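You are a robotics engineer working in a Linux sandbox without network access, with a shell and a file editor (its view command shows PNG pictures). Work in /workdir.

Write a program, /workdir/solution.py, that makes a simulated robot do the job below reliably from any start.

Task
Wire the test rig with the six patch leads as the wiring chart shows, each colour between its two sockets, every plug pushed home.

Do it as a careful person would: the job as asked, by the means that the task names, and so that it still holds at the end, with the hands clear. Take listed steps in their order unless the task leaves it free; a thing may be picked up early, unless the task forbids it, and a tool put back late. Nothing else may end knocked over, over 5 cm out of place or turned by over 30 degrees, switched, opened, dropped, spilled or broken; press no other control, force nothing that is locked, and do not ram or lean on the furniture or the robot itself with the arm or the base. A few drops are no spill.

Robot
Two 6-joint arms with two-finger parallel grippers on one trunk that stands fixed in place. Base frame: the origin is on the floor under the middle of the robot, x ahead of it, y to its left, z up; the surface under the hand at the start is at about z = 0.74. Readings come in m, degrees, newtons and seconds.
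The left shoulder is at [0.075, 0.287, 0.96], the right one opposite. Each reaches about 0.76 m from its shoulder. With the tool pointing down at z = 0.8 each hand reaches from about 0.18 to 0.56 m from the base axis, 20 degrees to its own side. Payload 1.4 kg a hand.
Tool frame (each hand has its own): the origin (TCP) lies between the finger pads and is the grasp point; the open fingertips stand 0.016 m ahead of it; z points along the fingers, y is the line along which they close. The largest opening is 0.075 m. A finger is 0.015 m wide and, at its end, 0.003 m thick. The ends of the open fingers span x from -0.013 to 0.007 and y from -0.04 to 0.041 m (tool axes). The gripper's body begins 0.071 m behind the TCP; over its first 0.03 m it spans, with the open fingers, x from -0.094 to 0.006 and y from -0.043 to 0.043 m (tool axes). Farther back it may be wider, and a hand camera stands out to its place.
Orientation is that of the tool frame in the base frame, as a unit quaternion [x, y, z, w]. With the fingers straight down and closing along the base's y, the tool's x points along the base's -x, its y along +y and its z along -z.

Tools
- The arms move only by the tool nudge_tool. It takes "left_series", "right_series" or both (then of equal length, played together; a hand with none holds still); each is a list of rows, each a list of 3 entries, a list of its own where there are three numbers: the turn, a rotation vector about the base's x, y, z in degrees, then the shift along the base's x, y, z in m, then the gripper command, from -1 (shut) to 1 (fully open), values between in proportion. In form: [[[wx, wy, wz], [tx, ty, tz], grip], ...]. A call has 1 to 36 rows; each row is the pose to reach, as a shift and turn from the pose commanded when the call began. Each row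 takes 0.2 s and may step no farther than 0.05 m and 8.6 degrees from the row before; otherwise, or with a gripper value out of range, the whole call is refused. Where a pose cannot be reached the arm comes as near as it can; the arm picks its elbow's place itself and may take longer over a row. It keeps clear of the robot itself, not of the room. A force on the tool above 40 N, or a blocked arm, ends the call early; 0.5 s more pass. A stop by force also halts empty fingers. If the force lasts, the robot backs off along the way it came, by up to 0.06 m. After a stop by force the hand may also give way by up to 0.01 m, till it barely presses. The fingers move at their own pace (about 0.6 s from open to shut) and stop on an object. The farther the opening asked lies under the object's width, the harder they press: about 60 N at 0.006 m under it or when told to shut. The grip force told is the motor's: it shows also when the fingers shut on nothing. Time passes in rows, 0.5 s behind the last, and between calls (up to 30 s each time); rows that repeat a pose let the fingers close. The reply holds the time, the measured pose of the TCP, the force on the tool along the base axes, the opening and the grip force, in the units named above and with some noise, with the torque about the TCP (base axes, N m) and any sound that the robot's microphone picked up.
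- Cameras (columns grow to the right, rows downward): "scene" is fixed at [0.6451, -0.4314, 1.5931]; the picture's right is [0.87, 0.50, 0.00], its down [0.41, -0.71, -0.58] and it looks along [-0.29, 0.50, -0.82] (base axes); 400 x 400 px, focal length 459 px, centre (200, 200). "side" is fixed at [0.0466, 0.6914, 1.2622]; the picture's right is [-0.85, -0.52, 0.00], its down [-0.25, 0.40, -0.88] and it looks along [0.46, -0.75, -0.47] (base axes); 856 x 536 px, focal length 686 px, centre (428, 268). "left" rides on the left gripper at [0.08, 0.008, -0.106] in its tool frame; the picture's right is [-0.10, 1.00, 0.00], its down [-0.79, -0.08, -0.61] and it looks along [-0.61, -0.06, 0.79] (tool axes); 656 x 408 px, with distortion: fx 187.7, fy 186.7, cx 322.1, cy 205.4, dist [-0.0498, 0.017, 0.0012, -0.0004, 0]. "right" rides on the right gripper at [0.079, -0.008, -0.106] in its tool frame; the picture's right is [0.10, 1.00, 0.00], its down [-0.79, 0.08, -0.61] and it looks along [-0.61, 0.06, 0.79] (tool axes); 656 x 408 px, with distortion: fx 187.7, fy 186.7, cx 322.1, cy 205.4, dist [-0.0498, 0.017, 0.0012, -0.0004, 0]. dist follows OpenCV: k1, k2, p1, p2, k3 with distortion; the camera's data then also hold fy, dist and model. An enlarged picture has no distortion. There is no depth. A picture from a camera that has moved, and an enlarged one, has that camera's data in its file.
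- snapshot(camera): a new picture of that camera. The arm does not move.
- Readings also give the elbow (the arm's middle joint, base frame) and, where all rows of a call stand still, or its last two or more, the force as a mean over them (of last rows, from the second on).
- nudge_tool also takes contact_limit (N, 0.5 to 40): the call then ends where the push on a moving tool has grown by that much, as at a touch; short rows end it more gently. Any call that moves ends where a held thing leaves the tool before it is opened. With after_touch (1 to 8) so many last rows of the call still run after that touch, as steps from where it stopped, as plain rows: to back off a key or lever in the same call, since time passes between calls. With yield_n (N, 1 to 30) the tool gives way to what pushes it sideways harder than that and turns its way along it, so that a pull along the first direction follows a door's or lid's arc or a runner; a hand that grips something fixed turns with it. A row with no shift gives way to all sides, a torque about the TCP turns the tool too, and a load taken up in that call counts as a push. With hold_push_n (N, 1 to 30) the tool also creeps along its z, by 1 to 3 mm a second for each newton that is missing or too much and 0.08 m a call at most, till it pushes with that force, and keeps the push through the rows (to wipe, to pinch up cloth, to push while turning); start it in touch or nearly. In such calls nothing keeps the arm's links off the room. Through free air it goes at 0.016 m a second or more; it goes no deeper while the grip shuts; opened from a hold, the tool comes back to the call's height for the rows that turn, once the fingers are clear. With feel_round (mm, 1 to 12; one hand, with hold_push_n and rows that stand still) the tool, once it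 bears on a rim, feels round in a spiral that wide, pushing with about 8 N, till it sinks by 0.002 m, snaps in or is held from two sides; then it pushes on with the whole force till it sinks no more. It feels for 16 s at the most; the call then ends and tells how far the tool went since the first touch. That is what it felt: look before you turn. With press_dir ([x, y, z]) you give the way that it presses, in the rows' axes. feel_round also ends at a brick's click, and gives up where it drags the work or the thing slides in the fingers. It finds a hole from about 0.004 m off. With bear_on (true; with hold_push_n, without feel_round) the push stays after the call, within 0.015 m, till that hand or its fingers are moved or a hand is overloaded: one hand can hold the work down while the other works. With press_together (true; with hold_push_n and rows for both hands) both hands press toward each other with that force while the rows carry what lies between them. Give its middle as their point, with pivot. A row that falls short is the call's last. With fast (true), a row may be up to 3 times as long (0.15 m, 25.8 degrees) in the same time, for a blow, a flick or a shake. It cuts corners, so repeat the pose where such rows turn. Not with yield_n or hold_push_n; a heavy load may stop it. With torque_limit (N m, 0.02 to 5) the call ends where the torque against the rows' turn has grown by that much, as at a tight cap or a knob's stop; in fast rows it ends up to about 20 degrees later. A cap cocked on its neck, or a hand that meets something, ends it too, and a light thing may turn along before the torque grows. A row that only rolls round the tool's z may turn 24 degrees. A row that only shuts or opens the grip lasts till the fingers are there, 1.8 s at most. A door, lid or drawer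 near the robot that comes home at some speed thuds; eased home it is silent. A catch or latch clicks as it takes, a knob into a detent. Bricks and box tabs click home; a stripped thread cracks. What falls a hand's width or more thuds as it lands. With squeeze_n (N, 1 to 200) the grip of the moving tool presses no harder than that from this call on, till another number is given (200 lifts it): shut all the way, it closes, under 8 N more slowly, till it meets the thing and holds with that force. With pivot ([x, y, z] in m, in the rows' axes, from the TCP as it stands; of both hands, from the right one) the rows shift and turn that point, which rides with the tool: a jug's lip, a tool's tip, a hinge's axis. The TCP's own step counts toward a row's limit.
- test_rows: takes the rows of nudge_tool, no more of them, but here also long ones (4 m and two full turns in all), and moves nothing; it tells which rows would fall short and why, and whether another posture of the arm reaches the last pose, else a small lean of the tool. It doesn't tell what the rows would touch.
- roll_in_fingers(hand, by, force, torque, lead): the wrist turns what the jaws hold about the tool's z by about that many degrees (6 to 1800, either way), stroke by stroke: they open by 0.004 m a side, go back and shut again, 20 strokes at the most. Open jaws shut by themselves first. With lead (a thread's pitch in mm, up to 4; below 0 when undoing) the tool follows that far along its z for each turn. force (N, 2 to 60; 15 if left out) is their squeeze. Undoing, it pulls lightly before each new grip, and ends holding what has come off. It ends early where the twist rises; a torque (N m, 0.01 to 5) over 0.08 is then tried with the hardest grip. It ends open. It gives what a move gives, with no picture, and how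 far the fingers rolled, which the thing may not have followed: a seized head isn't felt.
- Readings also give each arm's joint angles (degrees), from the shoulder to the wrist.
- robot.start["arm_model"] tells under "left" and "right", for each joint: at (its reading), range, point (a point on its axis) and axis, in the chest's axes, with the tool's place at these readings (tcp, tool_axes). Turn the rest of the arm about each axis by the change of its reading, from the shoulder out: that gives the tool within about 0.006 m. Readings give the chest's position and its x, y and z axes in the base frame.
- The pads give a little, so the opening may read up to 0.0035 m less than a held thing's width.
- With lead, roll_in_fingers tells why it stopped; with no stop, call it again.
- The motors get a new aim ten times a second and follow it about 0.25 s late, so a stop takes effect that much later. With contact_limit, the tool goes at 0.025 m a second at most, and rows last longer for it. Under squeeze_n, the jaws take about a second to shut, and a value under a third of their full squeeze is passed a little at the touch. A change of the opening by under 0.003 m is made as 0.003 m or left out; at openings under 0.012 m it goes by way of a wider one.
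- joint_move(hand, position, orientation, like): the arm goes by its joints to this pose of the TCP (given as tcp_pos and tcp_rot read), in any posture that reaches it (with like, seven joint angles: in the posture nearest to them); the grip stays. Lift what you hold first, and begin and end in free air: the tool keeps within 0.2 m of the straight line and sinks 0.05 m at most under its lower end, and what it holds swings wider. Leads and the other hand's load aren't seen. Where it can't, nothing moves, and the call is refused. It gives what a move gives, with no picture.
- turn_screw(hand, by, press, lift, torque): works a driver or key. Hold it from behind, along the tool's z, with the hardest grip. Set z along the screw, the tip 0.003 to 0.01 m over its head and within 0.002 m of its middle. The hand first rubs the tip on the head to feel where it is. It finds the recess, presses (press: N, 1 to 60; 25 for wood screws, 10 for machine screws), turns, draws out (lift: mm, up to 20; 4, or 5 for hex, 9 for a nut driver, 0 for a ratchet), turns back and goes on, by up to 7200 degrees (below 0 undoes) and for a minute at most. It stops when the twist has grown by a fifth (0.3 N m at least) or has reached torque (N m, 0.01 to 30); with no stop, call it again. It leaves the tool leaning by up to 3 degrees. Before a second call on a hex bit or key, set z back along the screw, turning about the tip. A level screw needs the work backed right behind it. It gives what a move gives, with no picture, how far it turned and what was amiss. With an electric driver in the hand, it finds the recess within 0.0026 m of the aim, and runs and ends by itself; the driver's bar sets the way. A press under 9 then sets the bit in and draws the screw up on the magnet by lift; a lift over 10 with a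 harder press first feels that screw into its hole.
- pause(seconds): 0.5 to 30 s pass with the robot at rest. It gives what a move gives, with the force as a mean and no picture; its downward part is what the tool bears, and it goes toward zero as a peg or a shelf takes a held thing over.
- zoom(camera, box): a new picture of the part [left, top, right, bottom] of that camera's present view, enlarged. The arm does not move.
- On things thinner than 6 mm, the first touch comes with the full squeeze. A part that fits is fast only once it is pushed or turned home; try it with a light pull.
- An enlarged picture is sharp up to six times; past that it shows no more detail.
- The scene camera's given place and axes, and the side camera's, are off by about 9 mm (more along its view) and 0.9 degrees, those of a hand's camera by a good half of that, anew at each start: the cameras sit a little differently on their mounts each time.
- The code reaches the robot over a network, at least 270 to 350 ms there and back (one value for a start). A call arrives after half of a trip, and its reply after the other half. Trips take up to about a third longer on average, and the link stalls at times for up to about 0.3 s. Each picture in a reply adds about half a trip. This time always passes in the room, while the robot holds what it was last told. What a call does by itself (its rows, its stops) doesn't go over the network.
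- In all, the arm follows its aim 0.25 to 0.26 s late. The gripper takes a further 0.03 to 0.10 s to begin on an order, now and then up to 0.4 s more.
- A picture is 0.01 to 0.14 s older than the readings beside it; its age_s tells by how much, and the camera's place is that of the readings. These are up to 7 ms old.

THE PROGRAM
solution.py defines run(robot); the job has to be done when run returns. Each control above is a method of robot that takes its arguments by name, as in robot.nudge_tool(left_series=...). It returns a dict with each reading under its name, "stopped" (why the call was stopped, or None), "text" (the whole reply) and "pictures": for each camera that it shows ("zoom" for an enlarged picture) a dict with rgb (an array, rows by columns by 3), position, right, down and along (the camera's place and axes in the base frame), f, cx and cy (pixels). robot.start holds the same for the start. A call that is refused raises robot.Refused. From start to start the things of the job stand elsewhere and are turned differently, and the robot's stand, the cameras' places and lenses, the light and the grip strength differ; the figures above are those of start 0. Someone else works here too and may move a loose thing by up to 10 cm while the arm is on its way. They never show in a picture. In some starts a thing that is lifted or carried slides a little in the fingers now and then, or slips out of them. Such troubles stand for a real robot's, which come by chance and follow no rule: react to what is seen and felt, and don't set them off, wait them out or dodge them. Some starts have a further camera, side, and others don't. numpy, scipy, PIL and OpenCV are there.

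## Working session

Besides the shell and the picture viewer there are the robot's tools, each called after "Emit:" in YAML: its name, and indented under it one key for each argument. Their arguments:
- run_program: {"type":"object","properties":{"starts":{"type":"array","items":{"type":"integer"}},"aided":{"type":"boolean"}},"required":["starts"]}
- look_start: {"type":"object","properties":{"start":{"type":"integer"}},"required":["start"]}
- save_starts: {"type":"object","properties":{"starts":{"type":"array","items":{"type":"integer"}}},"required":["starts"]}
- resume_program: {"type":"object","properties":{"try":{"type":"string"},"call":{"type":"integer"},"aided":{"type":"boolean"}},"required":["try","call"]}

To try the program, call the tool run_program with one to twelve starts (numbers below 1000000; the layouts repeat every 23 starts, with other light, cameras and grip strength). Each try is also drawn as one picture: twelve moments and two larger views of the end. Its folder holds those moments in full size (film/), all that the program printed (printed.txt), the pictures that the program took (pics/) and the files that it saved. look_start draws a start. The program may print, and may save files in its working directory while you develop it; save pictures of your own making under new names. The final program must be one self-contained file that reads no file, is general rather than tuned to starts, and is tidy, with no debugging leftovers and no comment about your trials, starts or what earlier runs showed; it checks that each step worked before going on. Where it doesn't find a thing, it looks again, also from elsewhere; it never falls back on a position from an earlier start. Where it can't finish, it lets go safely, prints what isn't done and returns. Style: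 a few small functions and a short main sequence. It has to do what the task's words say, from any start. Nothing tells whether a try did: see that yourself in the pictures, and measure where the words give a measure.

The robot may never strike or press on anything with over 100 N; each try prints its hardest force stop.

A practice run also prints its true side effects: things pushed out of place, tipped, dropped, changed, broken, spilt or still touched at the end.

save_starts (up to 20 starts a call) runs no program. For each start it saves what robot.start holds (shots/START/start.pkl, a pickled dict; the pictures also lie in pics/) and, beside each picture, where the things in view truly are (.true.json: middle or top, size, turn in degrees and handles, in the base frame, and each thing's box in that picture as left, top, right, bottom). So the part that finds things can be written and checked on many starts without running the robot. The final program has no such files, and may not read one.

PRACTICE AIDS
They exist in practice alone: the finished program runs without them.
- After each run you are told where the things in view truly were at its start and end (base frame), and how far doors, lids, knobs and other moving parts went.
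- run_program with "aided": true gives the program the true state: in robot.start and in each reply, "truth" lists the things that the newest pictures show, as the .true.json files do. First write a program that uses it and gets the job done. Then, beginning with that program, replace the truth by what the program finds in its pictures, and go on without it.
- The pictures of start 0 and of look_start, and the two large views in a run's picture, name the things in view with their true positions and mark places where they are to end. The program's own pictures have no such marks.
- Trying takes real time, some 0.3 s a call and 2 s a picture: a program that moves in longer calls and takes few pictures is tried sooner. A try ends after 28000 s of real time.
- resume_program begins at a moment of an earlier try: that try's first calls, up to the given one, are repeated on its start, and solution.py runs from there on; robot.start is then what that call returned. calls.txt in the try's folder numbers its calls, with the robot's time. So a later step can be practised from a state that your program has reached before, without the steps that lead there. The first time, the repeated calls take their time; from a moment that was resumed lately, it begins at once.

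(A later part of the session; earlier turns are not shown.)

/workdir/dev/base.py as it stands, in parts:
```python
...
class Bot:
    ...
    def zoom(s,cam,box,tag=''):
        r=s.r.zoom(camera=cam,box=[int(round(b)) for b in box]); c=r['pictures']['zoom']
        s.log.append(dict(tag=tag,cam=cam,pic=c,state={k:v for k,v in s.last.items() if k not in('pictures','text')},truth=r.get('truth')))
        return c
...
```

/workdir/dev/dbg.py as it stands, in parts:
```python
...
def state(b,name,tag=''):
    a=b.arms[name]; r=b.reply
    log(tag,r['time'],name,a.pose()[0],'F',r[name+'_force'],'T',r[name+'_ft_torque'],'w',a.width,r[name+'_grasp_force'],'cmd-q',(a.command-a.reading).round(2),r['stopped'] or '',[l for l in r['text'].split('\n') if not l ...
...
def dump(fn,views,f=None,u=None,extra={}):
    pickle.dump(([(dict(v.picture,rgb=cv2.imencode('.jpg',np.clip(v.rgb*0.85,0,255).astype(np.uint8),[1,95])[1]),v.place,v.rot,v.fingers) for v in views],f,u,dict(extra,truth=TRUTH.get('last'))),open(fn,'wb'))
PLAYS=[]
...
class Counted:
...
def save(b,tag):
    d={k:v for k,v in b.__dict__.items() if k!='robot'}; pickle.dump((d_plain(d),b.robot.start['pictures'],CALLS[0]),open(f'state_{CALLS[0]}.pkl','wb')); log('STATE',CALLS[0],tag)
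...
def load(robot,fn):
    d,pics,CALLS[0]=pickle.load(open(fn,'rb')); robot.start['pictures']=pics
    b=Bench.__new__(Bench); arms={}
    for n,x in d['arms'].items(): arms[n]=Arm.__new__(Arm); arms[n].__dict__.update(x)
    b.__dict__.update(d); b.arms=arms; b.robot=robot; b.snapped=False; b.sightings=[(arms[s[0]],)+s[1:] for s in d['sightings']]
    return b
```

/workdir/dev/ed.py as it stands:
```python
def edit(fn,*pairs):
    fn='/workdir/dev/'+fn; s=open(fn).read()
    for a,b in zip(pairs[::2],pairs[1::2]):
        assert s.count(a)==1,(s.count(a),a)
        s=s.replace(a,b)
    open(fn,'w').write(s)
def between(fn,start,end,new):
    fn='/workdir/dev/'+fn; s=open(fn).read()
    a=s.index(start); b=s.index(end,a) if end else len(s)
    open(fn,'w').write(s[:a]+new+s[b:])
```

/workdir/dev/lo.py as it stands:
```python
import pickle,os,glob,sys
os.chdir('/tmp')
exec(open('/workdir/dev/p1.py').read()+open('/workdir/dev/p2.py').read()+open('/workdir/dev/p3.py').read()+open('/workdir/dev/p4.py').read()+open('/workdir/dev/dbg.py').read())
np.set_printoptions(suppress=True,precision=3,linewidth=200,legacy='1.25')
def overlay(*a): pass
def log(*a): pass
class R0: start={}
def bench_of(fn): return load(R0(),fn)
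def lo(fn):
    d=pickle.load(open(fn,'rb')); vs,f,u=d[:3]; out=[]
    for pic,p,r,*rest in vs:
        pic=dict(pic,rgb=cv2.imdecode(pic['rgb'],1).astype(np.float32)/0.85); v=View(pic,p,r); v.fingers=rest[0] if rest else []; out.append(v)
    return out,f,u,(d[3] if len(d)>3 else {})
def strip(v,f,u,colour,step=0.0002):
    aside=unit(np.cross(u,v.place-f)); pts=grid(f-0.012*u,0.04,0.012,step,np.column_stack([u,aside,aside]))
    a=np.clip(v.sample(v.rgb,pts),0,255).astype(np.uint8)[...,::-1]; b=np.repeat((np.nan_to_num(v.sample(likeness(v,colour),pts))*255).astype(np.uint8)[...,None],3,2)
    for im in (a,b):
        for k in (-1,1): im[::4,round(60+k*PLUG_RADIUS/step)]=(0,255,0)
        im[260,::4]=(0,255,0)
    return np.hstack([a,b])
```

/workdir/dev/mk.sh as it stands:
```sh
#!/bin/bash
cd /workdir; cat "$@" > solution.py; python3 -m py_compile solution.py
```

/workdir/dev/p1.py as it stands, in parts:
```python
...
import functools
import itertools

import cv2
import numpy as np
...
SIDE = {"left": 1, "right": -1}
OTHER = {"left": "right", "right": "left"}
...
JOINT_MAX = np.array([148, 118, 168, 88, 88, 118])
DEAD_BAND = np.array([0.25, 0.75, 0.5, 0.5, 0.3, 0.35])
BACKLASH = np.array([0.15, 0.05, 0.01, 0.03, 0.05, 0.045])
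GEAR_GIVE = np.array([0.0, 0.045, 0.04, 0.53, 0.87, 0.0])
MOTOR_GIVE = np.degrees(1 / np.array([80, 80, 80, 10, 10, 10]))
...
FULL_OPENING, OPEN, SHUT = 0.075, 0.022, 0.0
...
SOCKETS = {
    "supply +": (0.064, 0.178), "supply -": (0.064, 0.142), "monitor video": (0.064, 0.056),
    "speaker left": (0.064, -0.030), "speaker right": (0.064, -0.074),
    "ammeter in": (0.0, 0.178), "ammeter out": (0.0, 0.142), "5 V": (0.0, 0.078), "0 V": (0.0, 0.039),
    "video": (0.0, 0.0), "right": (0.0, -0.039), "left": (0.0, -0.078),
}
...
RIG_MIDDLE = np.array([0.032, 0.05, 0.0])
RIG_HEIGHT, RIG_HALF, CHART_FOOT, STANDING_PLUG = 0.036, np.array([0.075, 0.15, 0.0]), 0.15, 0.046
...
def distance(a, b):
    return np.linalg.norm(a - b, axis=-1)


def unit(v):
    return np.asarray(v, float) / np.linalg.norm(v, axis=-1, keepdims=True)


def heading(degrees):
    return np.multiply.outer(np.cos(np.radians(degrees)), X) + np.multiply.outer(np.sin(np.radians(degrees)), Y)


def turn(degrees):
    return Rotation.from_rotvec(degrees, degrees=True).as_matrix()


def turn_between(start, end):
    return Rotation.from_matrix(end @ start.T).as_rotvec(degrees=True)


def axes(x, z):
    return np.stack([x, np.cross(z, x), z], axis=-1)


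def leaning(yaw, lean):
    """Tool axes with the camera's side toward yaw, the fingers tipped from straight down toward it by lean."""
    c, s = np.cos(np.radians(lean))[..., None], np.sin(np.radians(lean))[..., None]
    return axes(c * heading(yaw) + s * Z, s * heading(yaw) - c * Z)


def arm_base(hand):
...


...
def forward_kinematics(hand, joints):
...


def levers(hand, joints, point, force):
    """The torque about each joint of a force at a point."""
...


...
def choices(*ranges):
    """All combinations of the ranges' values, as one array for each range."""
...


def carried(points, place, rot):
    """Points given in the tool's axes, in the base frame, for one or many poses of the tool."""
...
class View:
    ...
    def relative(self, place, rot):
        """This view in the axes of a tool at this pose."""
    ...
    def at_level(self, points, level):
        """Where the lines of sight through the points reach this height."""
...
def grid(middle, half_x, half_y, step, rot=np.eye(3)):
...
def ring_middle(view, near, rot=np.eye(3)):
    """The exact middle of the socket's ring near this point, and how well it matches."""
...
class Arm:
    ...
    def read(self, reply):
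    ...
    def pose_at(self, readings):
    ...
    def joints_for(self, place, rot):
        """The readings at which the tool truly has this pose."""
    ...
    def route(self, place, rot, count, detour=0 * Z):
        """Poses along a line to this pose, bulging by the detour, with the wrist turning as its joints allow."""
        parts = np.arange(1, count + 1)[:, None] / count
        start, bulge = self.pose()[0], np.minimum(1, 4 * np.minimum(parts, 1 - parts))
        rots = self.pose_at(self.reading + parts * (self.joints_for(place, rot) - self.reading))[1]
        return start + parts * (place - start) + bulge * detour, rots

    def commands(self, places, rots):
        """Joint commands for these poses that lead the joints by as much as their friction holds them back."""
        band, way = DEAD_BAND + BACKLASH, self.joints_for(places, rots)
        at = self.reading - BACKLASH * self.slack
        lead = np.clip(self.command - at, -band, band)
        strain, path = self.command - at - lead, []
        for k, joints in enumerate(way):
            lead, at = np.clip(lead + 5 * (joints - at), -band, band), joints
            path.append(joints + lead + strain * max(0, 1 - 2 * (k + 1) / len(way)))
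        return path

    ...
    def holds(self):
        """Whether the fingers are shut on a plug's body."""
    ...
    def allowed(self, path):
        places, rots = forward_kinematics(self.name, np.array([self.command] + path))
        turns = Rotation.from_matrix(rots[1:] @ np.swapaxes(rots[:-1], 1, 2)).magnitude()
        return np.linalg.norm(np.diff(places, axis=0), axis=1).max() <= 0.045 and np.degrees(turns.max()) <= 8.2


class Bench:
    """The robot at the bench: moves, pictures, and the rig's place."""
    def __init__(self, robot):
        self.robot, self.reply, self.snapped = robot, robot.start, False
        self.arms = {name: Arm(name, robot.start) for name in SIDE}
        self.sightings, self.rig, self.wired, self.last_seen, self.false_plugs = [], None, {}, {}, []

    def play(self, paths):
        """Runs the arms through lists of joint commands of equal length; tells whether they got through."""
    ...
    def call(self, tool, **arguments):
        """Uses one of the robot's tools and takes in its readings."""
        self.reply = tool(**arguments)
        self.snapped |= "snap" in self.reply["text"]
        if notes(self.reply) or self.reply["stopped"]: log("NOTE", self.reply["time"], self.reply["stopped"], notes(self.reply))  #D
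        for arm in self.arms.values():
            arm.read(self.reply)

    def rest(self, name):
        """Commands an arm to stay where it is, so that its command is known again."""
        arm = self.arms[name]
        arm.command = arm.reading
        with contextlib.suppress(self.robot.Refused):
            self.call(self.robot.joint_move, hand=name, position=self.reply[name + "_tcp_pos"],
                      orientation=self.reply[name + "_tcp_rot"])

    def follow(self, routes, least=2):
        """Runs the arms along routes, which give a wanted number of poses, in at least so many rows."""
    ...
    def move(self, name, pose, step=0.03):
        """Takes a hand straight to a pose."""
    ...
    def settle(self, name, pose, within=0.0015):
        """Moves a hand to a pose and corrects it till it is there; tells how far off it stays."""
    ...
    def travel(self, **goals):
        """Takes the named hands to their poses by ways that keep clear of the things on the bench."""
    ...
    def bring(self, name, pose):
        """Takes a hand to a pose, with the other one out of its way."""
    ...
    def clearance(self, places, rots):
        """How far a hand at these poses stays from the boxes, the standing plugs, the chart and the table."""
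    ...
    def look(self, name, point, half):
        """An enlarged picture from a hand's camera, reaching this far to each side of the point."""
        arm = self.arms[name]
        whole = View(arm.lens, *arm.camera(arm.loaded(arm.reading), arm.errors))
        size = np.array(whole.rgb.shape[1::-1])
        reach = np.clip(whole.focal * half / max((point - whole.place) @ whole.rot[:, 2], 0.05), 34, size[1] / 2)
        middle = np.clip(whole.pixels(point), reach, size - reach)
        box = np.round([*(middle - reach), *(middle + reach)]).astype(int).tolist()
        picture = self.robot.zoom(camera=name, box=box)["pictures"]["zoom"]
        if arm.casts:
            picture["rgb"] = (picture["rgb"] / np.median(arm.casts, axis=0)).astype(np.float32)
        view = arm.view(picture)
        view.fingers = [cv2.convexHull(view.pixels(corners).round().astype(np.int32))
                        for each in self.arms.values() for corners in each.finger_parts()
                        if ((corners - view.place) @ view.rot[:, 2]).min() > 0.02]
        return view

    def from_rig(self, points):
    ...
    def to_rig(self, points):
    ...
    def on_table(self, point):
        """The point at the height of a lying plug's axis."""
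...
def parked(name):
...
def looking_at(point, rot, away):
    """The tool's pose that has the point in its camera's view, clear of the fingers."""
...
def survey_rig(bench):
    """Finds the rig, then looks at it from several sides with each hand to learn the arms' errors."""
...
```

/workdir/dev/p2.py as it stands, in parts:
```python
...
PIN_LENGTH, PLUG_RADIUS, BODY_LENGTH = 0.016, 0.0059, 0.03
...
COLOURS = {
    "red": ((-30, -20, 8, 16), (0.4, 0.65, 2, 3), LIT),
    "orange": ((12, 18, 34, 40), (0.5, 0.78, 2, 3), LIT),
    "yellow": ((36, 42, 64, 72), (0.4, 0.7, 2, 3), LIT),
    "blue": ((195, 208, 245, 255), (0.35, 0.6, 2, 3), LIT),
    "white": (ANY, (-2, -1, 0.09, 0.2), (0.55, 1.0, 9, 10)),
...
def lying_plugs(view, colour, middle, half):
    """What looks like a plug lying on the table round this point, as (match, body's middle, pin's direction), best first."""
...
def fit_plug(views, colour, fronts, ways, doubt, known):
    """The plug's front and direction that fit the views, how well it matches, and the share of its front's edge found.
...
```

View /workdir/v/a.png

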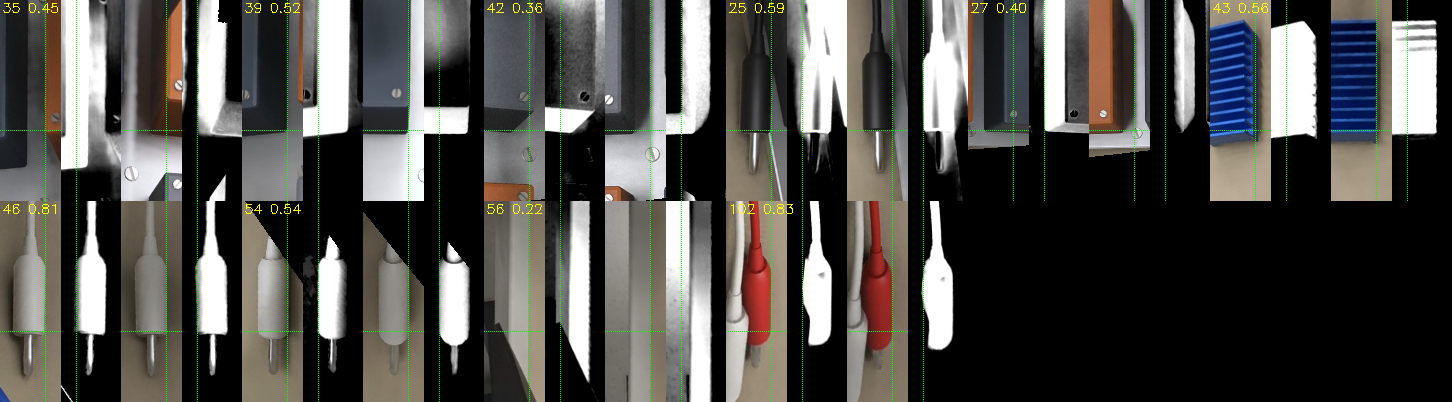

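```bash
cd /workdir && cp dev/p3.py dev_old/p3_b.py && cp dev/p4.py dev_old/p4_b.py && cp dev/p1.py dev_old/p1_b.py && python3 - <<'EOF'
import sys; sys.path.insert(0,'/workdir/dev')
from ed import *
edit('p1.py',
'DEAD_BAND = np.array([0.25, 0.75, 0.5, 0.5, 0.3, 0.35])','DEAD_BAND = np.array([0.25, 0.68, 0.48, 0.45, 0.4, 0.35])',
'parts = np.arange(1, count + 1)[:, None] / count\n        start, bulge','parts = 1 - np.linspace(1, 0, count + 1)[1:, None] ** 1.35\n        start, bulge',
'''        lead = np.clip(self.command - at, -band, band)
        strain, path = self.command - at - lead, []
        for k, joints in enumerate(way):
            lead, at = np.clip(lead + 5 * (joints - at), -band, band), joints
''','''        lead = np.clip(self.command - at, -1.5 * band, 1.5 * band)
        strain, limits, path = self.command - at - lead, (np.minimum(lead, -band), np.maximum(lead, band)), []
        for k, joints in enumerate(way):
            lead, at = np.clip(lead + 5 * (joints - at), *limits), joints
''',
'''        places, rots = forward_kinematics(self.name, np.array([self.command] + path))
        turns = Rotation.from_matrix(rots[1:] @ np.swapaxes(rots[:-1], 1, 2)).magnitude()
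        return np.linalg.norm(np.diff(places, axis=0), axis=1).max() <= 0.045 and np.degrees(turns.max()) <= 8.2
''','''        joints = np.array([self.command] + path)
        places, rots = forward_kinematics(self.name, joints)
        turns = np.degrees(Rotation.from_matrix(rots[1:] @ np.swapaxes(rots[:-1], 1, 2)).magnitude())
        return distance(places[1:], places[:-1]).max() < 0.048 and turns.max() < 8.4 and abs(np.diff(joints, axis=0)).max() < 14
''',
'self.robot, self.reply, self.snapped = robot, robot.start, False','self.robot, self.reply, self.sounds = robot, robot.start, []',
'self.sightings, self.rig, self.wired, self.last_seen, self.false_plugs = [], None, {}, {}, []','self.sightings, self.rig, self.wired, self.lying = [], None, {}, {}',
'''        self.snapped |= "snap" in self.reply["text"]
''','''        self.sounds += re.findall(r"\\b(?:snap|pop)\\b", self.reply["text"])
''','import itertools\n','import itertools\nimport re\n',
'''        picture = self.robot.zoom(camera=name, box=box)["pictures"]["zoom"]
''','''        picture = self.robot.zoom(camera=name, box=box)["pictures"]["zoom"]
''')
edit('dbg.py','b.snapped=False; ','')
edit('p1.py','''            self.call(self.robot.joint_move, hand=name, position=self.reply[name + "_tcp_pos"],
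                      orientation=self.reply[name + "_tcp_rot"])
''','''            self.call(self.robot.joint_move, hand=name, position=self.reply[name + "_tcp_pos"],
                      orientation=self.reply[name + "_tcp_rot"])
''')
EOF
cat > dev/p3.py <<'EOF'


# ---------------------------------------------------------------- finding loose plugs and picking them up

# A lying plug's axis passes through this point of the tool, so far behind the body's front.
PAD, REAR_GRIP = np.array([0.001, 0.0, 0.0105]), 0.0245
HOVER = 0.06 * Z


class Setback(Exception):
    """A step did not work."""


class NoPlug(Setback):
    """No loose plug lies where a hand can take it."""


def require(condition, otherwise):
    if not condition:
        raise Setback(otherwise)


def slant(way):
    """How many degrees a direction in the tool's axes points from the fingers toward the camera's side."""
    return np.degrees(np.arctan2(way[..., 0], way[..., 2]))


def look_round(bench, name, spot):
    """A wide picture of the table round a spot, from the named hand if the spot is on its side."""
    name = name if spot[1] * SIDE[name] > -0.1 else OTHER[name]
    yaw, lean = choices(range(120, 241, 15), range(-30, 16, 5))
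    places, rots = looking_at(spot, leaning(yaw, lean), 0.32)
    best = np.argmin(bench.strain(name, places, rots, gap=0.08) + abs(lean - 10) / 200 + abs(yaw - 180) / 1000)
    bench.bring(name, (places[best], rots[best]))
    return bench.look(name, spot, 0.16)


def loose_plugs(bench, view, colour, spot, half):
    """What looks like a plug of this colour round the spot and is not one that stands in a socket."""
    standing = [view.at_level(bench.socket(socket) + 0.015 * Z, spot[2]) for socket, each in bench.wired.items()
                if each == colour]
    return [(match, middle, way) for match, middle, way in lying_plugs(view, colour, spot, half)
            if all(distance(middle, each) > 0.02 for each in standing) and bench.to_rig(middle)[0] < CHART_FOOT + 0.05]


def table_spots(bench):
    return [bench.on_table((x, bench.rig[1] / 2 + y)) for y in (0.0, -0.26, 0.28) for x in (0.3, 0.52)]


def survey_table(bench):
    """Notes where each lead's plugs lie and which way they point; two side by side count for more."""
    best = {}
    for spot in table_spots(bench):
        view = look_round(bench, "left" if spot[1] > 0 else "right", spot)
        for colour in COLOURS:
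            plugs = loose_plugs(bench, view, colour, spot, 0.2)[:4]
            for match, middle, way in plugs:
                score = match + sum(each - 0.6 for each, other, other_way in plugs
                                    if each > 0.6 and 0 < distance(middle, other) < 0.05 and abs(way @ other_way) > 0.8)
                if score > best.get(colour, 0):
                    best[colour], bench.lying[colour] = score, (middle, way)
    log({c: (round(best[c], 2), m[:2].round(3).tolist()) for c, (m, w) in bench.lying.items()})  #D


def best_grasp(bench, name, front, way):
    """The strain and the pose of the best hold on a plug's rear that leaves its front free."""
    about, lean = choices((0, 180), range(-35, 16, 5))
    rots = leaning(np.degrees(np.arctan2(way[1], way[0])) + about, lean)
    places, slants = front - REAR_GRIP * way - rots @ PAD, slant(way @ rots)
    cost = (bench.strain(name, places, rots, gap=0.008) + bench.strain(name, places + HOVER, rots) + abs(lean) / 400
            + np.maximum(slants - 95, 0) / 20 + np.maximum(-62 - slants, 0) / 20)
    return cost.min(), (places[cost.argmin()], rots[cost.argmin()])


def locate(bench, views, colour, near):
    """A loose plug's front and direction from two close views, or None; it may lie raised or tilted."""
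    fronts, ways, doubt = [], [], []
    rise, tilt, slide, flip = (each[:, None] for each in choices(np.arange(-4, 56, 2) / 1000, range(-20, 71, 10),
                                                                 np.arange(-6, 7, 2) / 1000, (1, -1)))
    for view in views:
        for _, middle, way in loose_plugs(bench, view, colour, near, 0.07)[:2]:
            ways.append(turn(tilt * flip * unit(np.cross(way, middle - view.place))) @ way * flip)
            fronts.append(view.at_level(middle, middle[2] + rise) + (BODY_LENGTH / 2 + slide) * ways[-1])
            doubt.append((abs(rise) * 2 + abs(tilt) / 500 + 3 * distance(middle, near))[:, 0])
    if not fronts:
        return None

    def on_the_table(front, way):
        return 0.7 * np.arcsinh([(front[2] - near[2]) / 0.001, way[2] / 0.05])

    front, way, match, end = fit_plug(views, colour, *map(np.concatenate, (fronts, ways, doubt)), on_the_table)
    log('  located', front, way, 'up', front[2] - near[2], match, end)  #D
    return (front, way) if match > 0.62 and end > 0.3 else None


def look_closely(bench, name, colour, middle, way):
    """Looks from two sides at what seemed a plug; tells its front and direction, or None if it is none."""
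    bench.arms[name].opening = OPEN
    place, rot = best_grasp(bench, name, middle + BODY_LENGTH / 2 * way, way)[1]
    asides, views = place + HOVER + np.outer((0.07, -0.07), rot[:, 1]), []
    for viewpoint in (asides[bench.strain(name, asides, np.array([rot, rot]), 30, 0.06).argmin()], place + HOVER):
        bench.bring(name, (viewpoint, rot))
        views.append(bench.look(name, middle, 0.055))
    return locate(bench, views, colour, middle)


def pick(bench, name, front, way):
    """Picks a lying plug up by its rear."""
    arm = bench.arms[name]
    place, rot = best_grasp(bench, name, front, way)[1]
    if np.linalg.norm(turn_between(arm.pose()[1], rot)) > 20 or distance(arm.pose()[0], place + HOVER) > 0.025:
        bench.travel(**{name: (place + HOVER, rot)})
    error = bench.settle(name, (place + 0.014 * Z, rot), 0.002)
    require(error < 0.005, "the hand does not get to the plug")
    bench.move(name, (place, rot), 0.005)
    bench.grip(name, SHUT)
    log('  shut', bench.reply['time'], name, slant(way @ rot), error, (arm.pose()[0] - place) * 1000, arm.width)  #D
    place, rot = arm.pose()
    arm.plug = (front - place) @ rot * [1, 0, 1], unit(way @ rot * [1, 0, 1])
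    if not arm.holds():
        bench.grip(name, OPEN)
    bench.shift(name, HOVER)
    require(arm.holds(), "the fingers missed the plug")


def fetch(bench, name, colour, spots):
    """Looks round these spots for a loose plug and picks it up, with the named hand if it reaches; tells the hand."""
    tried = []
    for spot in spots:
        options = []
        for match, middle, way in loose_plugs(bench, look_round(bench, name, spot), colour, spot, 0.2)[:5]:
            costs = {hand: best_grasp(bench, hand, middle + BODY_LENGTH / 2 * way, way)[0] for hand in SIDE}
            hand = min(SIDE, key=lambda hand: costs[hand] + 0.6 * (hand != name))
            log('  option', match, middle[:2], way[:2], hand, costs[hand])  #D
            if match > 0.6 and costs[hand] < 1:
                options.append((costs[hand] + 0.3 * (hand != name) - 3 * match + distance(middle, spots[0])
                                + 2 * abs(bench.to_rig(middle)[1] - RIG_MIDDLE[1]), hand, middle, way))
        for _, hand, middle, way in sorted(options, key=lambda option: option[0])[:2]:
            if all(distance(middle, each) > 0.012 for each in tried):
                tried.append(middle)
                plug = look_closely(bench, hand, colour, middle, way)
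                if plug and best_grasp(bench, hand, *plug)[0] < 1:
                    bench.lying[colour] = bench.on_table(plug[0]), plug[1]
                    pick(bench, hand, *plug)
                    return hand
    raise NoPlug("no loose plug lies within reach")


# ---------------------------------------------------------------- laying leads out

# The hand's way from where a hanging lead's free plug touches down, along the front of the rig.
PAYING_OUT = np.array([(0.0, 0.0, 0.0), (0.0, 0.12, -0.07), (0.0, 0.2, -0.2)])


def forward_hands():
    """Many tool axes with the fingers pointing ahead and more or less down."""
    yaw, pitch, roll = (each[:, None] for each in choices(range(-40, 41, 10), range(105, 161, 9), range(-170, 181, 10)))
    return turn(yaw * Z) @ turn(pitch * Y) @ turn(roll * Z)


def before_rig(bench, y):
    """A spot on the strip of table between the robot and the rig."""
    return bench.on_table((max(bench.rig[0] - 0.135, 0.26), y))


def crowding(bench, colour, spot):
    """0 for a spot well away from the other loose leads, and 1 for one on them."""
    gaps = [distance(spot, middle - behind * way) for other, (middle, way) in bench.lying.items() if other != colour
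            for behind in (-0.02, 0.0, 0.04, 0.08, 0.12, 0.16)]
    return max(0, 1 - min(gaps, default=1) / 0.07)


def hanging(bench, name, spot, offsets):
    """The cost, and the hand's poses, that hang the held lead over this spot and go on by these offsets."""
    arm, rots = bench.arms[name], forward_hands()
    rears = rots @ -arm.plug[1]
    places = spot + 0.36 * Z - 0.065 * rears - rots @ (arm.plug[0] - REAR_GRIP * arm.plug[1]) + offsets[:, None]
    cost = ((np.maximum(1 - arm.margin(places, rots + 0 * places[..., None]) / 12, 0) ** 2).sum(axis=0)
            + 0.3 * abs(rears[:, 0]) + 0.15 * (1 + rears[:, 1] * np.sign(offsets[-1, 1]))
            + 0.05 * np.linalg.norm(rots - arm.pose()[1], axis=(1, 2)))
    return cost.min(), [(place, rots[cost.argmin()]) for place in places[:, cost.argmin()]]


def lay_out(bench, name, colour, options):
    """Lifts the held lead till it hangs free, sets its other plug down before the rig, and pays the cable out.

    Each option is a cost, the y at which that plug is to land and the side toward which the hand goes on."""
    arm, plans = bench.arms[name], []
    for cost, y, side in options:
        strain, poses = hanging(bench, name, before_rig(bench, y), PAYING_OUT * [1, side, 1])
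        plans.append((cost + strain + 0.5 * crowding(bench, colour, before_rig(bench, y)), y, side, poses))
    cost, y, side, poses = min(plans, key=lambda plan: plan[0])
    log('  lay out', name, cost, y, side, poses[0][0], poses[0][1] @ arm.plug[1])  #D
    strain, lifted = hanging(bench, name, before_rig(bench, arm.pose()[0][1]), PAYING_OUT[:1])
    if strain < 0.8 and distance(lifted[0][0], poses[0][0]) > 0.1:
        bench.bring(name, lifted[0])
    bench.bring(name, poses[0])
    for pose in poses[1:]:
        bench.move(name, pose, 0.025)
    scene(bench, before_rig(bench, y), 0.25)  #D
    bench.lying[colour] = before_rig(bench, y), -side * Y
    require(arm.holds(), "the plug slipped out")


def lay_down(bench, name, colour, taker, near):
    """Lays the held plug on the table before the rig, near this y, where the taker can pick it up."""
    arm, options = bench.arms[name], []
    front, way = arm.plug
    lean = np.clip(np.sign(slant(way)) * 90 - slant(way), -35, 15)
    for y, yaw in itertools.product(near + np.arange(-0.12, 0.121, 0.03), range(75, 286, 15)):
        spot, rot = before_rig(bench, y), leaning(yaw, lean)
        lowest = min((rot @ point)[2] for point in (front + PIN_LENGTH * way + 0.004 * Z @ rot, front, PAD))
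        place = spot - rot @ (front - 0.015 * way) * [1, 1, 0] - (lowest - 0.002) * Z
        lying = unit(rot @ way * [1, 1, 0])
        cost = (bench.strain(name, place, rot, gap=0.015) + bench.strain(name, place + HOVER, rot) + 3 * abs(y - near)
                + best_grasp(bench, taker, spot + 0.015 * lying, lying)[0] + 0.5 * crowding(bench, colour, spot)
                + 0.1 * np.linalg.norm(rot - arm.pose()[1]) + 0.3 * abs(lying[0]))
        options.append((cost, (spot, lying), place, rot))
    _, bench.lying[colour], place, rot = min(options, key=lambda option: option[0])
    log('  lay down', name, _, *bench.lying[colour])  #D
    bench.bring(name, (place + HOVER, rot))
    bench.move(name, (place, rot), 0.015)
    bench.grip(name, OPEN)
    bench.shift(name, HOVER)


# ---------------------------------------------------------------- turning a plug in the fingers

def end_on(degrees):
    """The hold for plugging in, with this slant: the body's front and the pin's direction in the tool's axes."""
    way = turn(np.multiply.outer(degrees, Y)) @ Z
    return np.array([0.001, 0.0, 0.016]) + 0.013 * way, way


def measure_held(arm, colour, views, twists):
    """Finds from views, given in the tool's axes, how the plug lies in the fingers; tells whether it was seen."""
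    front, way = arm.plug
    grip, across = front - 0.02 * way, np.cross(Y, way)
    twist, slide, shift = choices(twists, range(-10, 11), range(-5, 6))
    ways = turn(np.outer(twist, Y)) @ way
    fronts = grip + (0.02 + slide[:, None] / 1000) * ways + np.outer(shift / 1000, across)

    def as_expected(found, found_way):
        moved = 1000 * (found - 0.02 * found_way - grip)
        return [150 * found[1], 30 * found_way[1], np.arcsinh(moved @ across), 0.3 * np.arcsinh(moved @ way),
                np.arcsinh(20 * found_way @ across)]

    doubt = abs(twist) / 150 + abs(slide) / 100 + abs(shift) / 40
    *plug, match, end = fit_plug(views, colour, fronts, ways, doubt, as_expected)
    log('  held', (plug[0] - front) * 1000, 'slant', round(slant(way), 1), round(slant(plug[1]), 1), 'y', plug[1][1], match, end)  #D
    if end > 0.3:
        arm.plug = plug
    return end > 0.3


def look_at_held(bench, name, camera):
    """A picture of the plug in the named hand, in that hand's axes."""
    arm = bench.arms[name]
    return bench.look(camera, carried(arm.plug[0], *arm.pose())[0], 0.04).relative(*arm.pose())


def vise(pose, plug, side):
    """The helping hand's pose that grips, from this side, the front of a plug held by a hand at this pose."""
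    front, way = plug
    rot = axes(-way, unit(side * (Y - way * way[..., 1:2])))
    return pose[0] + (pose[1] @ (front - rot @ [-0.002, 0.0, 0.011])[..., None])[..., 0], pose[1] @ rot


def backed(pose, length):
    return pose[0] - length * pose[1][..., 2], pose[1]


def meeting(bench, name, hold, near):
    """A pose for the holding hand at which the other can take the plug and turn it, and the side it comes from."""
    arm, helper, rots = bench.arms[name], bench.arms[OTHER[name]], forward_hands()
    spots = np.column_stack(choices(np.arange(0.28, 0.47, 0.03), np.arange(-0.2, 0.21, 0.04), (0.87, 0.9)))
    best = (np.inf,)
    for spot in sorted(spots, key=lambda spot: distance(spot, near)):
        if 4 * distance(spot, near) > best[0]:
            break
        for side in (1, -1):
            pose = spot + 0 * rots[:, 0], rots
            grips = [vise(pose, plug, side) for plug in (arm.plug, hold)]
            margin = np.min([arm.margin(*pose)] + [helper.margin(*backed(grip, back)) for grip in grips for back in (0, 0.05)], axis=0)
            keep = np.argsort(-margin)[:80]
            gap = np.min([bench.clearance(places[keep], turns[keep]) for places, turns in [pose] + grips], axis=0)
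            cost = (np.maximum(1 - margin[keep] / 15, 0) ** 2 + np.maximum(1 - gap / 0.07, 0) ** 2) * 3 + 4 * distance(spot, near)
            best = min(best, (cost.min(), (spot, rots[keep[cost.argmin()]]), side), key=lambda option: option[0])
    log('  meeting', best[0], near, best[1][0], best[1][1][:, 2], best[2])  #D
    return best[1:]


def rolling(pose, start, hold, side, count):
    """The helping hand's poses that turn a plug about its rear from one hold to another."""
    parts = np.arange(1, count + 1)[:, None] / count
    ways = turn(parts * (slant(hold[1]) - slant(start[1])) * Y) @ start[1]
    rears = (1 - parts) * (start[0] - 0.025 * start[1]) + parts * (hold[0] - 0.025 * hold[1])
    return vise(pose, (rears + (0.025 + 0.006 * np.sin(np.pi * parts)) * ways, ways), side)


def regrip(bench, name, colour, hold, near):
    """The other hand holds the plug by its front and turns it, so that this hand can take it end-on."""
    arm, helper = bench.arms[name], bench.arms[OTHER[name]]
    pose, side = meeting(bench, name, hold, near)
    helper.opening = OPEN
    bench.bring(name, pose)
    bench.travel(**{helper.name: backed(vise(pose, arm.plug, side), 0.05)})
    require(arm.holds(), "the plug slipped out")
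    views = [look_at_held(bench, name, camera) for camera in SIDE]
    require(measure_held(arm, colour, views, range(-32, 33, 4)), "the plug is not seen in the fingers")
    error = bench.settle(helper.name, vise(arm.pose(), arm.plug, side))
    require(error < 0.005, "the helping hand does not get to the plug")
    helper.plug = (carried(arm.plug[0], *arm.pose())[0] - helper.pose()[0]) @ helper.pose()[1] * [1, 0, 1], -X
    bench.grip(helper.name, SHUT)
    log('  vise', bench.reply['time'], error, helper.plug[0], helper.width); scene(bench, pose[0], 0.3)  #D
    require(helper.holds(), "the helping hand missed the plug")
    bench.grip(name, 0.028)
    bench.follow({helper.name: functools.partial(rolling, arm.pose(), arm.plug, hold, side)}, 10)
    rot = vise(arm.pose(), hold, side)[1]
    error = bench.settle(helper.name, (carried(hold[0], *arm.pose())[0] - rot @ helper.plug[0], rot))
    arm.plug = (carried(helper.plug[0], *helper.pose())[0] - arm.pose()[0]) @ arm.pose()[1] * [1, 0, 1], hold[1]
    bench.grip(name, SHUT)
    log('  regrip', bench.reply['time'], error, (arm.plug[0] - hold[0]) * 1000, arm.width)  #D
    require(arm.holds(), "the plug was missed in changing the grip")
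    bench.grip(helper.name, OPEN)
    bench.move(helper.name, backed(helper.pose(), 0.05))


# ---------------------------------------------------------------- plugging in

FIRST_PUSH, PUSHES = 11, (22, 27, 32, 37, 43)
SEARCHED = grid(np.zeros(3), 0.005, 0.005, 0.0005).reshape(-1, 3)


def stance(bench, name, socket):
    """The cost, the plug's slant and the hand's heading for plugging into this socket with this hand."""
    hole = bench.socket(socket)
    degrees, yaw = choices(range(20, 46, 5), range(110, 251, 10))
    rots = leaning(yaw, -degrees)
    places = hole - (rots @ end_on(degrees)[0][..., None])[..., 0]
    facing = np.degrees(np.arctan2(*(hole - arm_base(name))[1::-1])) + 180
    cost = (bench.strain(name, places, rots, gap=0.006) + 2 * bench.strain(name, places + 0.08 * Z, rots, 14)
            + (degrees - 20) / 60 + abs(yaw - facing) / 300 + abs(yaw - 180 - bench.rig[3]) / 600)
    return cost.min(), degrees[cost.argmin()], yaw[cost.argmin()]


def upright(arm, yaw, tips):
    """The tool's poses that have the held plug upright with its pin's tip at these points."""
    front, way = arm.plug
    rot = leaning(yaw, -slant(way)) @ turn(np.degrees(way[1]) * np.cross(Y, way))
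    return tips - rot @ (front + PIN_LENGTH * way), rot + 0 * tips[..., None]


def pin_tip(arm):
    """Where the held plug's tip is, allowing for what the gears give under a push."""
    place, rot = arm.pose_at(arm.reading - GEAR_GIVE * (arm.command - arm.reading) / MOTOR_GIVE)
    return place + rot @ (arm.plug[0] + PIN_LENGTH * arm.plug[1])


def push(bench, name, yaw, tip, force):
    """Presses the held plug down so that it bears with this force once its tip has got to this point."""
    arm = bench.arms[name]
    joints = arm.joints_for(*upright(arm, yaw, tip))
    command = joints + levers(name, joints, tip, -force * Z) * (MOTOR_GIVE + GEAR_GIVE)
    rows = int(abs(command - arm.command).max() / 1.2) + 3
    bench.play({name: list(np.linspace(arm.command, command, rows)[1:]) + [command] * 2})
    log('  push', bench.reply['time'], force, (pin_tip(arm) - tip) @ turn(yaw * Z) * 1000, bench.reply[name + '_force'], arm.width)  #D
    return pin_tip(arm)


def sight_socket(bench, view, socket):
    """Where a socket is as this view shows it, going by its own ring or a clearer one near it."""
    hole = bench.socket(socket)
    best, shift = 0.72, 0 * Z
    for place in map(bench.socket, SOCKETS.keys() - bench.wired.keys()):
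        if distance(place, hole) < 0.07:
            ring, match = ring_middle(view, place)
            if match - 2 * distance(place, hole) > best:
                best, shift = match - 2 * distance(place, hole), ring - place
    log('  ring', shift * 1000, best)  #D
    return hole + shift


def next_aim(misses):
    """Where beside its seen place the hole most likely is, after the pin missed it at these offsets."""
    chance = (1 + (np.linalg.norm(SEARCHED, axis=1) / 0.002) ** 2) ** -3
    for miss in misses:
        chance *= 1 - 0.9 * np.exp(-(distance(SEARCHED, miss) / 0.0015) ** 2)
    return SEARCHED[chance.argmax()]


def enter(bench, name, colour, socket, yaw):
    """Sets the held plug's pin into the socket and tells where the hole is.

    The pin comes in along the camera's line of sight, so that a misjudged distance does not matter."""
    arm, hole, misses, drift = bench.arms[name], bench.socket(socket), [], 0 * Z
    bench.bring(name, upright(arm, yaw, hole + HOVER))
    views = [look_at_held(bench, name, name)]
    sight = hole - carried(arm.mount[0], *upright(arm, yaw, hole))[0]
    sight /= -sight[2]
    for attempt in range(12):
        require(arm.holds(), "the plug slipped out")
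        if attempt % 4 == 0:
            bench.move(name, upright(arm, yaw, hole - 0.008 * sight + 0.008 * Z), 0.012)
            view = bench.look(name, hole + 0.005 * Z, 0.05)
            measure_held(arm, colour, views + [view.relative(*arm.pose())], (0,))
            hole, views = sight_socket(bench, view, socket), []
        aim = hole + next_aim(misses) - drift
        bench.move(name, upright(arm, yaw, aim - 0.008 * sight), 0.004)
        bench.play({name: arm.commands(*upright(arm, yaw, aim + np.outer(np.linspace(-0.0065, 0.003, 7), sight)))})
        tip = carried(arm.plug[0] + PIN_LENGTH * arm.plug[1], *arm.pose())[0]
        landed = tip + (tip[2] - hole[2]) * sight
        log('  down', attempt, (aim + drift - hole) @ turn(yaw * Z) * 1000, (landed - hole) @ turn(yaw * Z) * 1000, (tip[2] - hole[2]) * 1000)  #D
        tip = push(bench, name, yaw, np.r_[(tip + aim)[:2] / 2, hole[2] - 0.006], FIRST_PUSH)
        if tip[2] < hole[2] - 0.004:
            log('  in', attempt, (tip - hole) @ turn(yaw * Z) * 1000)  #D
            return np.r_[tip[:2], hole[2]]
        misses.append(landed - hole)
        drift += 0.6 * np.clip(landed - aim - drift, -0.003, 0.003)
    raise Setback("the pin did not find the socket")


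def gap_under(bench, name, colour, socket):
    """How far the body of the plug in this socket stands above the box, or None if no plug is seen there."""
    view, hole, gaps = bench.look(name, bench.socket(socket) + 0.008 * Z, 0.05), bench.socket(socket), np.arange(-2, 14) / 1000

    def on_axis(front, way):
        return np.r_[3000 * (front - hole)[:2], 100 * way[:2]]

    front, _, match, end = fit_plug([view], colour, hole + np.outer(gaps, Z), np.outer(0 * gaps - 1, Z), 10 * abs(gaps), on_axis)
    log('  gap', (front - hole) * 1000, match, end)  #D
    return front[2] - hole[2] if end > 0.3 else None


def plug_in(bench, name, colour, socket, yaw):
    """Sets the held plug into the socket, pushes it till it snaps home, and lets go of it."""
    heard = len(bench.sounds)
    hole = enter(bench, name, colour, socket, yaw)
    for force in PUSHES:
        if bench.sounds[heard:][-1:] != ["snap"]:
            push(bench, name, yaw, hole - 0.015 * Z, force)
    push(bench, name, yaw, hole - 0.0135 * Z, 2)
    require(bench.sounds[heard:][-1:] == ["snap"], "the plug does not snap home")
    bench.grip(name, OPEN)
    bench.wired[socket] = colour
    gap_under(bench, name, colour, socket)
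    bench.shift(name, 0.08 * Z, 0.02)


def unplug(bench, name, socket):
    """Takes a standing plug end-on and pulls it out; tells the hand's heading."""
    arm, tip = bench.arms[name], bench.socket(socket) - PIN_LENGTH * Z
    del bench.wired[socket]
    _, degrees, yaw = stance(bench, name, socket)
    arm.plug, arm.opening = end_on(degrees), OPEN
    bench.bring(name, upright(arm, yaw, tip + 0.08 * Z))
    bench.settle(name, upright(arm, yaw, tip + 0.03 * Z))
    bench.settle(name, upright(arm, yaw, tip))
    bench.grip(name, SHUT)
    for force in PUSHES:
        if push(bench, name, yaw, tip + 0.004 * Z, 10 - force)[2] > tip[2] + 0.012:
            break
    bench.move(name, upright(arm, yaw, tip + 0.08 * Z))
    require(arm.holds(), "the plug was not pulled out")
    return yaw
EOF
cat > dev/p4.py <<'EOF'


# ---------------------------------------------------------------- the job

WIRING = {
    "yellow": ("video", "monitor video"), "black": ("0 V", "supply -"), "blue": ("right", "speaker right"),
    "white": ("left", "speaker left"), "orange": ("5 V", "ammeter out"), "red": ("ammeter in", "supply +"),
}


def hand_for(bench, colour):
    """The hand that best reaches both of a lead's sockets; the side on which the lead lies breaks a tie."""
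    side = bench.lying.get(colour, (Y,))[0][1]
    return min(SIDE, key=lambda name: max(stance(bench, name, socket)[0] for socket in WIRING[colour]) - 0.3 * side * SIDE[name])


def lay_out_for(bench, name, colour):
    """Lays the held lead out so that its free plug can be picked up once the held one is plugged in."""
    y = bench.socket(WIRING[colour][0])[1]
    lay_out(bench, name, colour, [
        (best_grasp(bench, name, before_rig(bench, y - side * away), -side * Y)[0] + 2 * abs(away - 0.14), y - side * away, side)
        for side in (1, -1) for away in (0.06, 0.1, 0.14, 0.18)])


def take(bench, name, colour):
    """Gets a loose plug of this lead into the named hand, by way of the other one if need be."""
    anchors = [bench.socket(socket) for socket, each in bench.wired.items() if each == colour]
    last = bench.lying.get(colour, table_spots(bench)[:1])[0]
    spots = [before_rig(bench, anchors[0][1] + y) for y in (-0.13, 0.13)] if anchors else table_spots(bench)
    hand = fetch(bench, name, colour, [last] + sorted(spots, key=lambda spot: distance(spot, last)))
    if hand != name:
        if not anchors:
            lay_out(bench, hand, colour, [(2 * abs(y - 0.13), -y * SIDE[name], SIDE[name]) for y in (0.1, 0.13, 0.16, 0.2)])
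        lay_down(bench, hand, colour, name, anchors[0][1] if anchors else bench.arms[hand].pose()[0][1])
        require(fetch(bench, name, colour, [bench.lying[colour][0]]) == name, "the plug is out of reach")


def connect(bench, name, colour, socket):
    """Puts a loose plug of this colour into the socket."""
    _, degrees, yaw = stance(bench, name, socket)
    log('==', bench.reply['time'], colour, socket, name, _, degrees, yaw, bench.socket(socket))  #D
    take(bench, name, colour)
    if colour not in bench.wired.values():
        lay_out_for(bench, name, colour)
    regrip(bench, name, colour, end_on(degrees), bench.socket(WIRING[colour][0]) * [1, 1, 0] + [-0.15, 0, 0.88])
    plug_in(bench, name, colour, socket, yaw)
    scene(bench, bench.socket(socket) - 0.06 * X, 0.25); save(bench, socket)  #D


def lay_again(bench, name, colour):
    """Pulls a lead's one seated plug out, lays the lead out anew, and puts that plug back."""
    socket = next(socket for socket, each in bench.wired.items() if each == colour)
    log('== again', bench.reply['time'], colour, socket)  #D
    yaw = unplug(bench, name, socket)
    lay_out_for(bench, name, colour)
    plug_in(bench, name, colour, socket, yaw)


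def let_go(bench, taker, colour):
    """After a setback: frees the hands, laying down what one of them holds."""
    holders = sorted((name for name, arm in bench.arms.items() if arm.holds()), key=lambda name: name != taker)[:1]
    for name, arm in bench.arms.items():
        if name not in holders:
            bench.grip(name, OPEN)
            bench.move(name, backed(arm.pose(), 0.04))
    for name in holders:
        bench.shift(name, 0.04 * Z, 0.01)
        lay_down(bench, name, colour, taker, bench.socket(WIRING[colour][0])[1])


def wire(bench, colour):
    """Connects a lead's two sockets, starting afresh after each setback."""
    name, stuck = hand_for(bench, colour), False
    for _ in range(6):
        try:
            if stuck and colour in bench.wired.values():
                lay_again(bench, name, colour)
            for socket in WIRING[colour]:
                if socket not in bench.wired:
                    connect(bench, name, colour, socket)
            bench.lying.pop(colour, None)
            return
        except Setback as setback:
            print(f"{colour} lead: {setback}")
            log('SETBACK', bench.reply['time'], setback); scene(bench, bench.from_rig(-0.08 * X), 0.3)  #D
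            stuck = isinstance(setback, NoPlug)
            let_go(bench, name, colour)


def finish(bench):
    bench.travel(**{name: parked(name) for name in SIDE})
    scene(bench, bench.from_rig(RIG_MIDDLE), 0.2)  #D
EOF
cat > dev/r.sh <<'EOF'
#!/bin/bash
# r.sh state.pkl|- [colours] : build a dev solution that resumes from a state (or '-' for a fresh start)
cd /workdir; S=$1; shift
cat > /tmp/m.py <<EOT


def run(robot):
    robot=Counted(robot); np.set_printoptions(suppress=True,precision=3,linewidth=200,legacy='1.25')
    if '$S'=='-':
        b=Bench(robot); log('calib',survey_rig(b),b.rig); survey_table(b); save(b,'surveyed')
    else: b=load(robot,'/workdir/runs/$S')
    for colour in '$*'.split() or WIRING:
        if any(s not in b.wired for s in WIRING[colour]): wire(b,colour)
    finish(b); log('END',b.reply['time'],len(b.wired),b.sounds.count('snap'),b.sounds.count('pop')); pickle.dump(PLAYS,open('plays.pkl','wb'))
EOT
dev/mk.sh dev/p1.py dev/p2.py dev/p3.py dev/p4.py dev/dbg.py /tmp/m.py
EOF
cat > dev/t21.py <<'EOF'
exec(open('/workdir/dev/lo.py').read())
import time
L=[]
def log(*a): L.append(a)
for s in (24,35,53):
    b=bench_of(glob.glob(f'/workdir/runs/023_start{s}/state_*.pkl')[0]); b.lying={}; b.wired={}; print(s,b.rig)
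    b.bring=lambda *a:1; b.move=lambda *a:1; b.grip=b.shift=b.move
    scene=lambda *a:1
    for a in b.arms.values(): a.holds=lambda:True
    for c in WIRING:
        name=hand_for(b,c); arm=b.arms[name]; out=[]
        for sk in WIRING[c]: st=stance(b,name,sk); out.append(f'{st[0]:.2f} {st[1]} {st[2]}'); 
        for tau in (90,-60):
            w=turn(tau*Y)@Z; arm.plug=(PAD+REAR_GRIP*w,w); t=time.time(); lay_out_for(b,name,c); l=L[-1]; t1=time.time()-t
            near=b.socket(WIRING[c][0])*[1,1,0]+[-0.15,0,0.88]; meeting(b,name,end_on(st[1]),near); m=L[-1]
            out.append(f'lay {l[2]:.2f} y{l[3]:.2f} s{l[4]} meet {m[1]:.2f} d{distance(m[3],b.socket(WIRING[c][0])+0.04*Z):.2f} t{t1:.0f},{time.time()-t:.0f}')
        for sk in WIRING[c]: b.wired[sk]=c
        print(' ',c,name,' | '.join(out))
    b.lying={}
    for hand in SIDE:
        for tau in (90,-60):
            w=turn(tau*Y)@Z; b.arms[hand].plug=(PAD+REAR_GRIP*w,w); name=OTHER[hand]
            lay_out(b,hand,'x',[(2*abs(y-0.13),-y*SIDE[name],SIDE[name]) for y in (0.1,0.13,0.16,0.2)]); l=L[-1]; t=time.time(); lay_down(b,hand,'x',name,l[3]+0.2*l[4]); print('  cross',hand,tau,round(l[2],2),l[3],L[-1][2].round(2),L[-1][3][:2],L[-1][4][:2],round(time.time()-t))
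EOF
time python3 dev/t21.py
```

```text
24 [0.496 0.062 0.775 2.247]
  yellow left 0.06 20 150 | 0.04 20 160 | lay 0.18 y-0.08 s1 meet 0.11 d0.18 t0,0 | lay 0.11 y0.20 s-1 meet 0.10 d0.17 t0,0
  black left 0.05 20 160 | 0.02 20 170 | lay 0.18 y-0.04 s1 meet 0.16 d0.15 t0,0 | lay 0.27 y0.28 s-1 meet 0.12 d0.18 t0,0
  blue left 0.09 20 170 | 0.24 30 150 | lay 0.19 y-0.12 s1 meet 0.10 d0.17 t0,0 | lay 0.40 y-0.12 s1 meet 0.08 d0.17 t0,0
  white left 0.14 20 130 | 0.17 25 150 | lay 0.35 y-0.20 s1 meet 0.08 d0.17 t0,0 | lay 0.58 y-0.20 s1 meet 0.08 d0.17 t0,0
  orange left 0.04 20 160 | 0.03 20 170 | lay 0.66 y-0.00 s1 meet 0.18 d0.18 t0,0 | lay 0.56 y0.32 s-1 meet 0.20 d0.20 t0,0
  red left 0.03 20 170 | 0.03 20 180 | lay 0.24 y0.42 s-1 meet 0.41 d0.24 t0,1 | lay 0.20 y0.42 s-1 meet 0.53 d0.23 t0,1
  cross left 90 0.3 0.13 0.31 [ 0.361 -0.07 ] [-1.  0.] 0
  cross left -60 0.11 0.13 0.2 [ 0.361 -0.07 ] [-0. -1.] 0
  cross right 90 0.32 -0.13 0.31 [0.361 0.07 ] [ 0.259 -0.966] 0
  cross right -60 0.08 -0.13 0.2 [0.361 0.07 ] [0. 1.] 0
35 [ 0.389 -0.121  0.777 -1.567]
  yellow left 0.09 20 130 | 0.07 20 140 | lay 0.48 y0.02 s-1 meet 0.49 d0.14 t0,1 | lay 0.22 y0.02 s-1 meet 0.32 d0.11 t0,0
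  black left 0.11 20 150 | 0.07 20 150 | lay 0.64 y0.10 s-1 meet 0.59 d0.10 t0,1 | lay 0.30 y0.10 s-1 meet 0.39 d0.12 t0,0
  blue left 0.20 25 120 | 0.42 40 130 | lay 0.97 y-0.02 s-1 meet 0.40 d0.12 t0,0 | lay 0.53 y-0.30 s1 meet 0.32 d0.11 t0,0
  white left 0.41 35 110 | 0.33 35 130 | lay 0.96 y-0.06 s-1 meet 0.36 d0.11 t0,0 | lay 0.87 y-0.06 s-1 meet 0.30 d0.11 t0,0
  orange left 0.10 20 150 | 0.06 20 140 | lay 0.91 y-0.10 s1 meet 0.65 d0.10 t0,2 | lay 0.59 y0.14 s-1 meet 0.41 d0.10 t0,1
  red left 0.10 20 170 | 0.09 20 170 | lay 0.66 y-0.08 s1 meet 0.81 d0.10 t0,3 | lay 0.23 y0.24 s-1 meet 0.49 d0.11 t0,1
  cross left 90 0.48 0.13 0.27 [ 0.26 -0.07] [0. 1.] 0
  cross left -60 0.15 0.13 0.2 [ 0.26 -0.07] [-0. -1.] 0
  cross right 90 0.41 -0.13 0.2 [0.26 0.07] [-0. -1.] 0
  cross right -60 0.09 -0.13 0.07 [0.26 0.07] [0. 1.] 0
53 [ 0.499 -0.158  0.776  0.047]
  yellow left 0.42 40 140 | 0.49 45 140 | lay 0.29 y-0.02 s-1 meet 0.09 d0.14 t0,0 | lay 0.12 y-0.02 s-1 meet 0.05 d0.17 t0,0
  black left 0.33 35 140 | 0.31 35 150 | lay 0.29 y-0.26 s1 meet 0.12 d0.15 t0,0 | lay 0.28 y0.06 s-1 meet 0.05 d0.17 t0,0
  blue right 0.03 20 190 | 0.02 20 190 | lay 0.21 y-0.34 s1 meet 0.42 d0.25 t0,1 | lay 0.07 y-0.34 s1 meet 0.32 d0.20 t0,0
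  white right 0.02 20 190 | 0.03 20 190 | lay 0.31 y-0.42 s1 meet 0.55 d0.26 t0,1 | lay 0.25 y-0.42 s1 meet 0.47 d0.21 t0,1
  orange left 0.24 30 140 | 0.07 20 150 | lay 0.69 y-0.22 s1 meet 0.11 d0.18 t0,0 | lay 0.56 y0.10 s-1 meet 0.05 d0.17 t0,0
  red left 0.09 20 170 | 0.23 30 160 | lay 0.33 y0.20 s-1 meet 0.17 d0.18 t0,0 | lay 0.19 y0.20 s-1 meet 0.11 d0.17 t0,0
  cross left 90 0.25 0.13 0.29 [ 0.364 -0.07 ] [-0.5   -0.866] 0
  cross left -60 0.11 0.13 0.21 [ 0.364 -0.07 ] [-0. -1.] 0
  cross right 90 0.31 -0.13 0.27 [0.364 0.07 ] [ 0.259 -0.966] 0
  cross right -60 0.07 -0.13 0.18 [0.364 0.07 ] [0. 1.] 0
real	0m23.314s
user	0m23.082s
sys	0m0.270s
```

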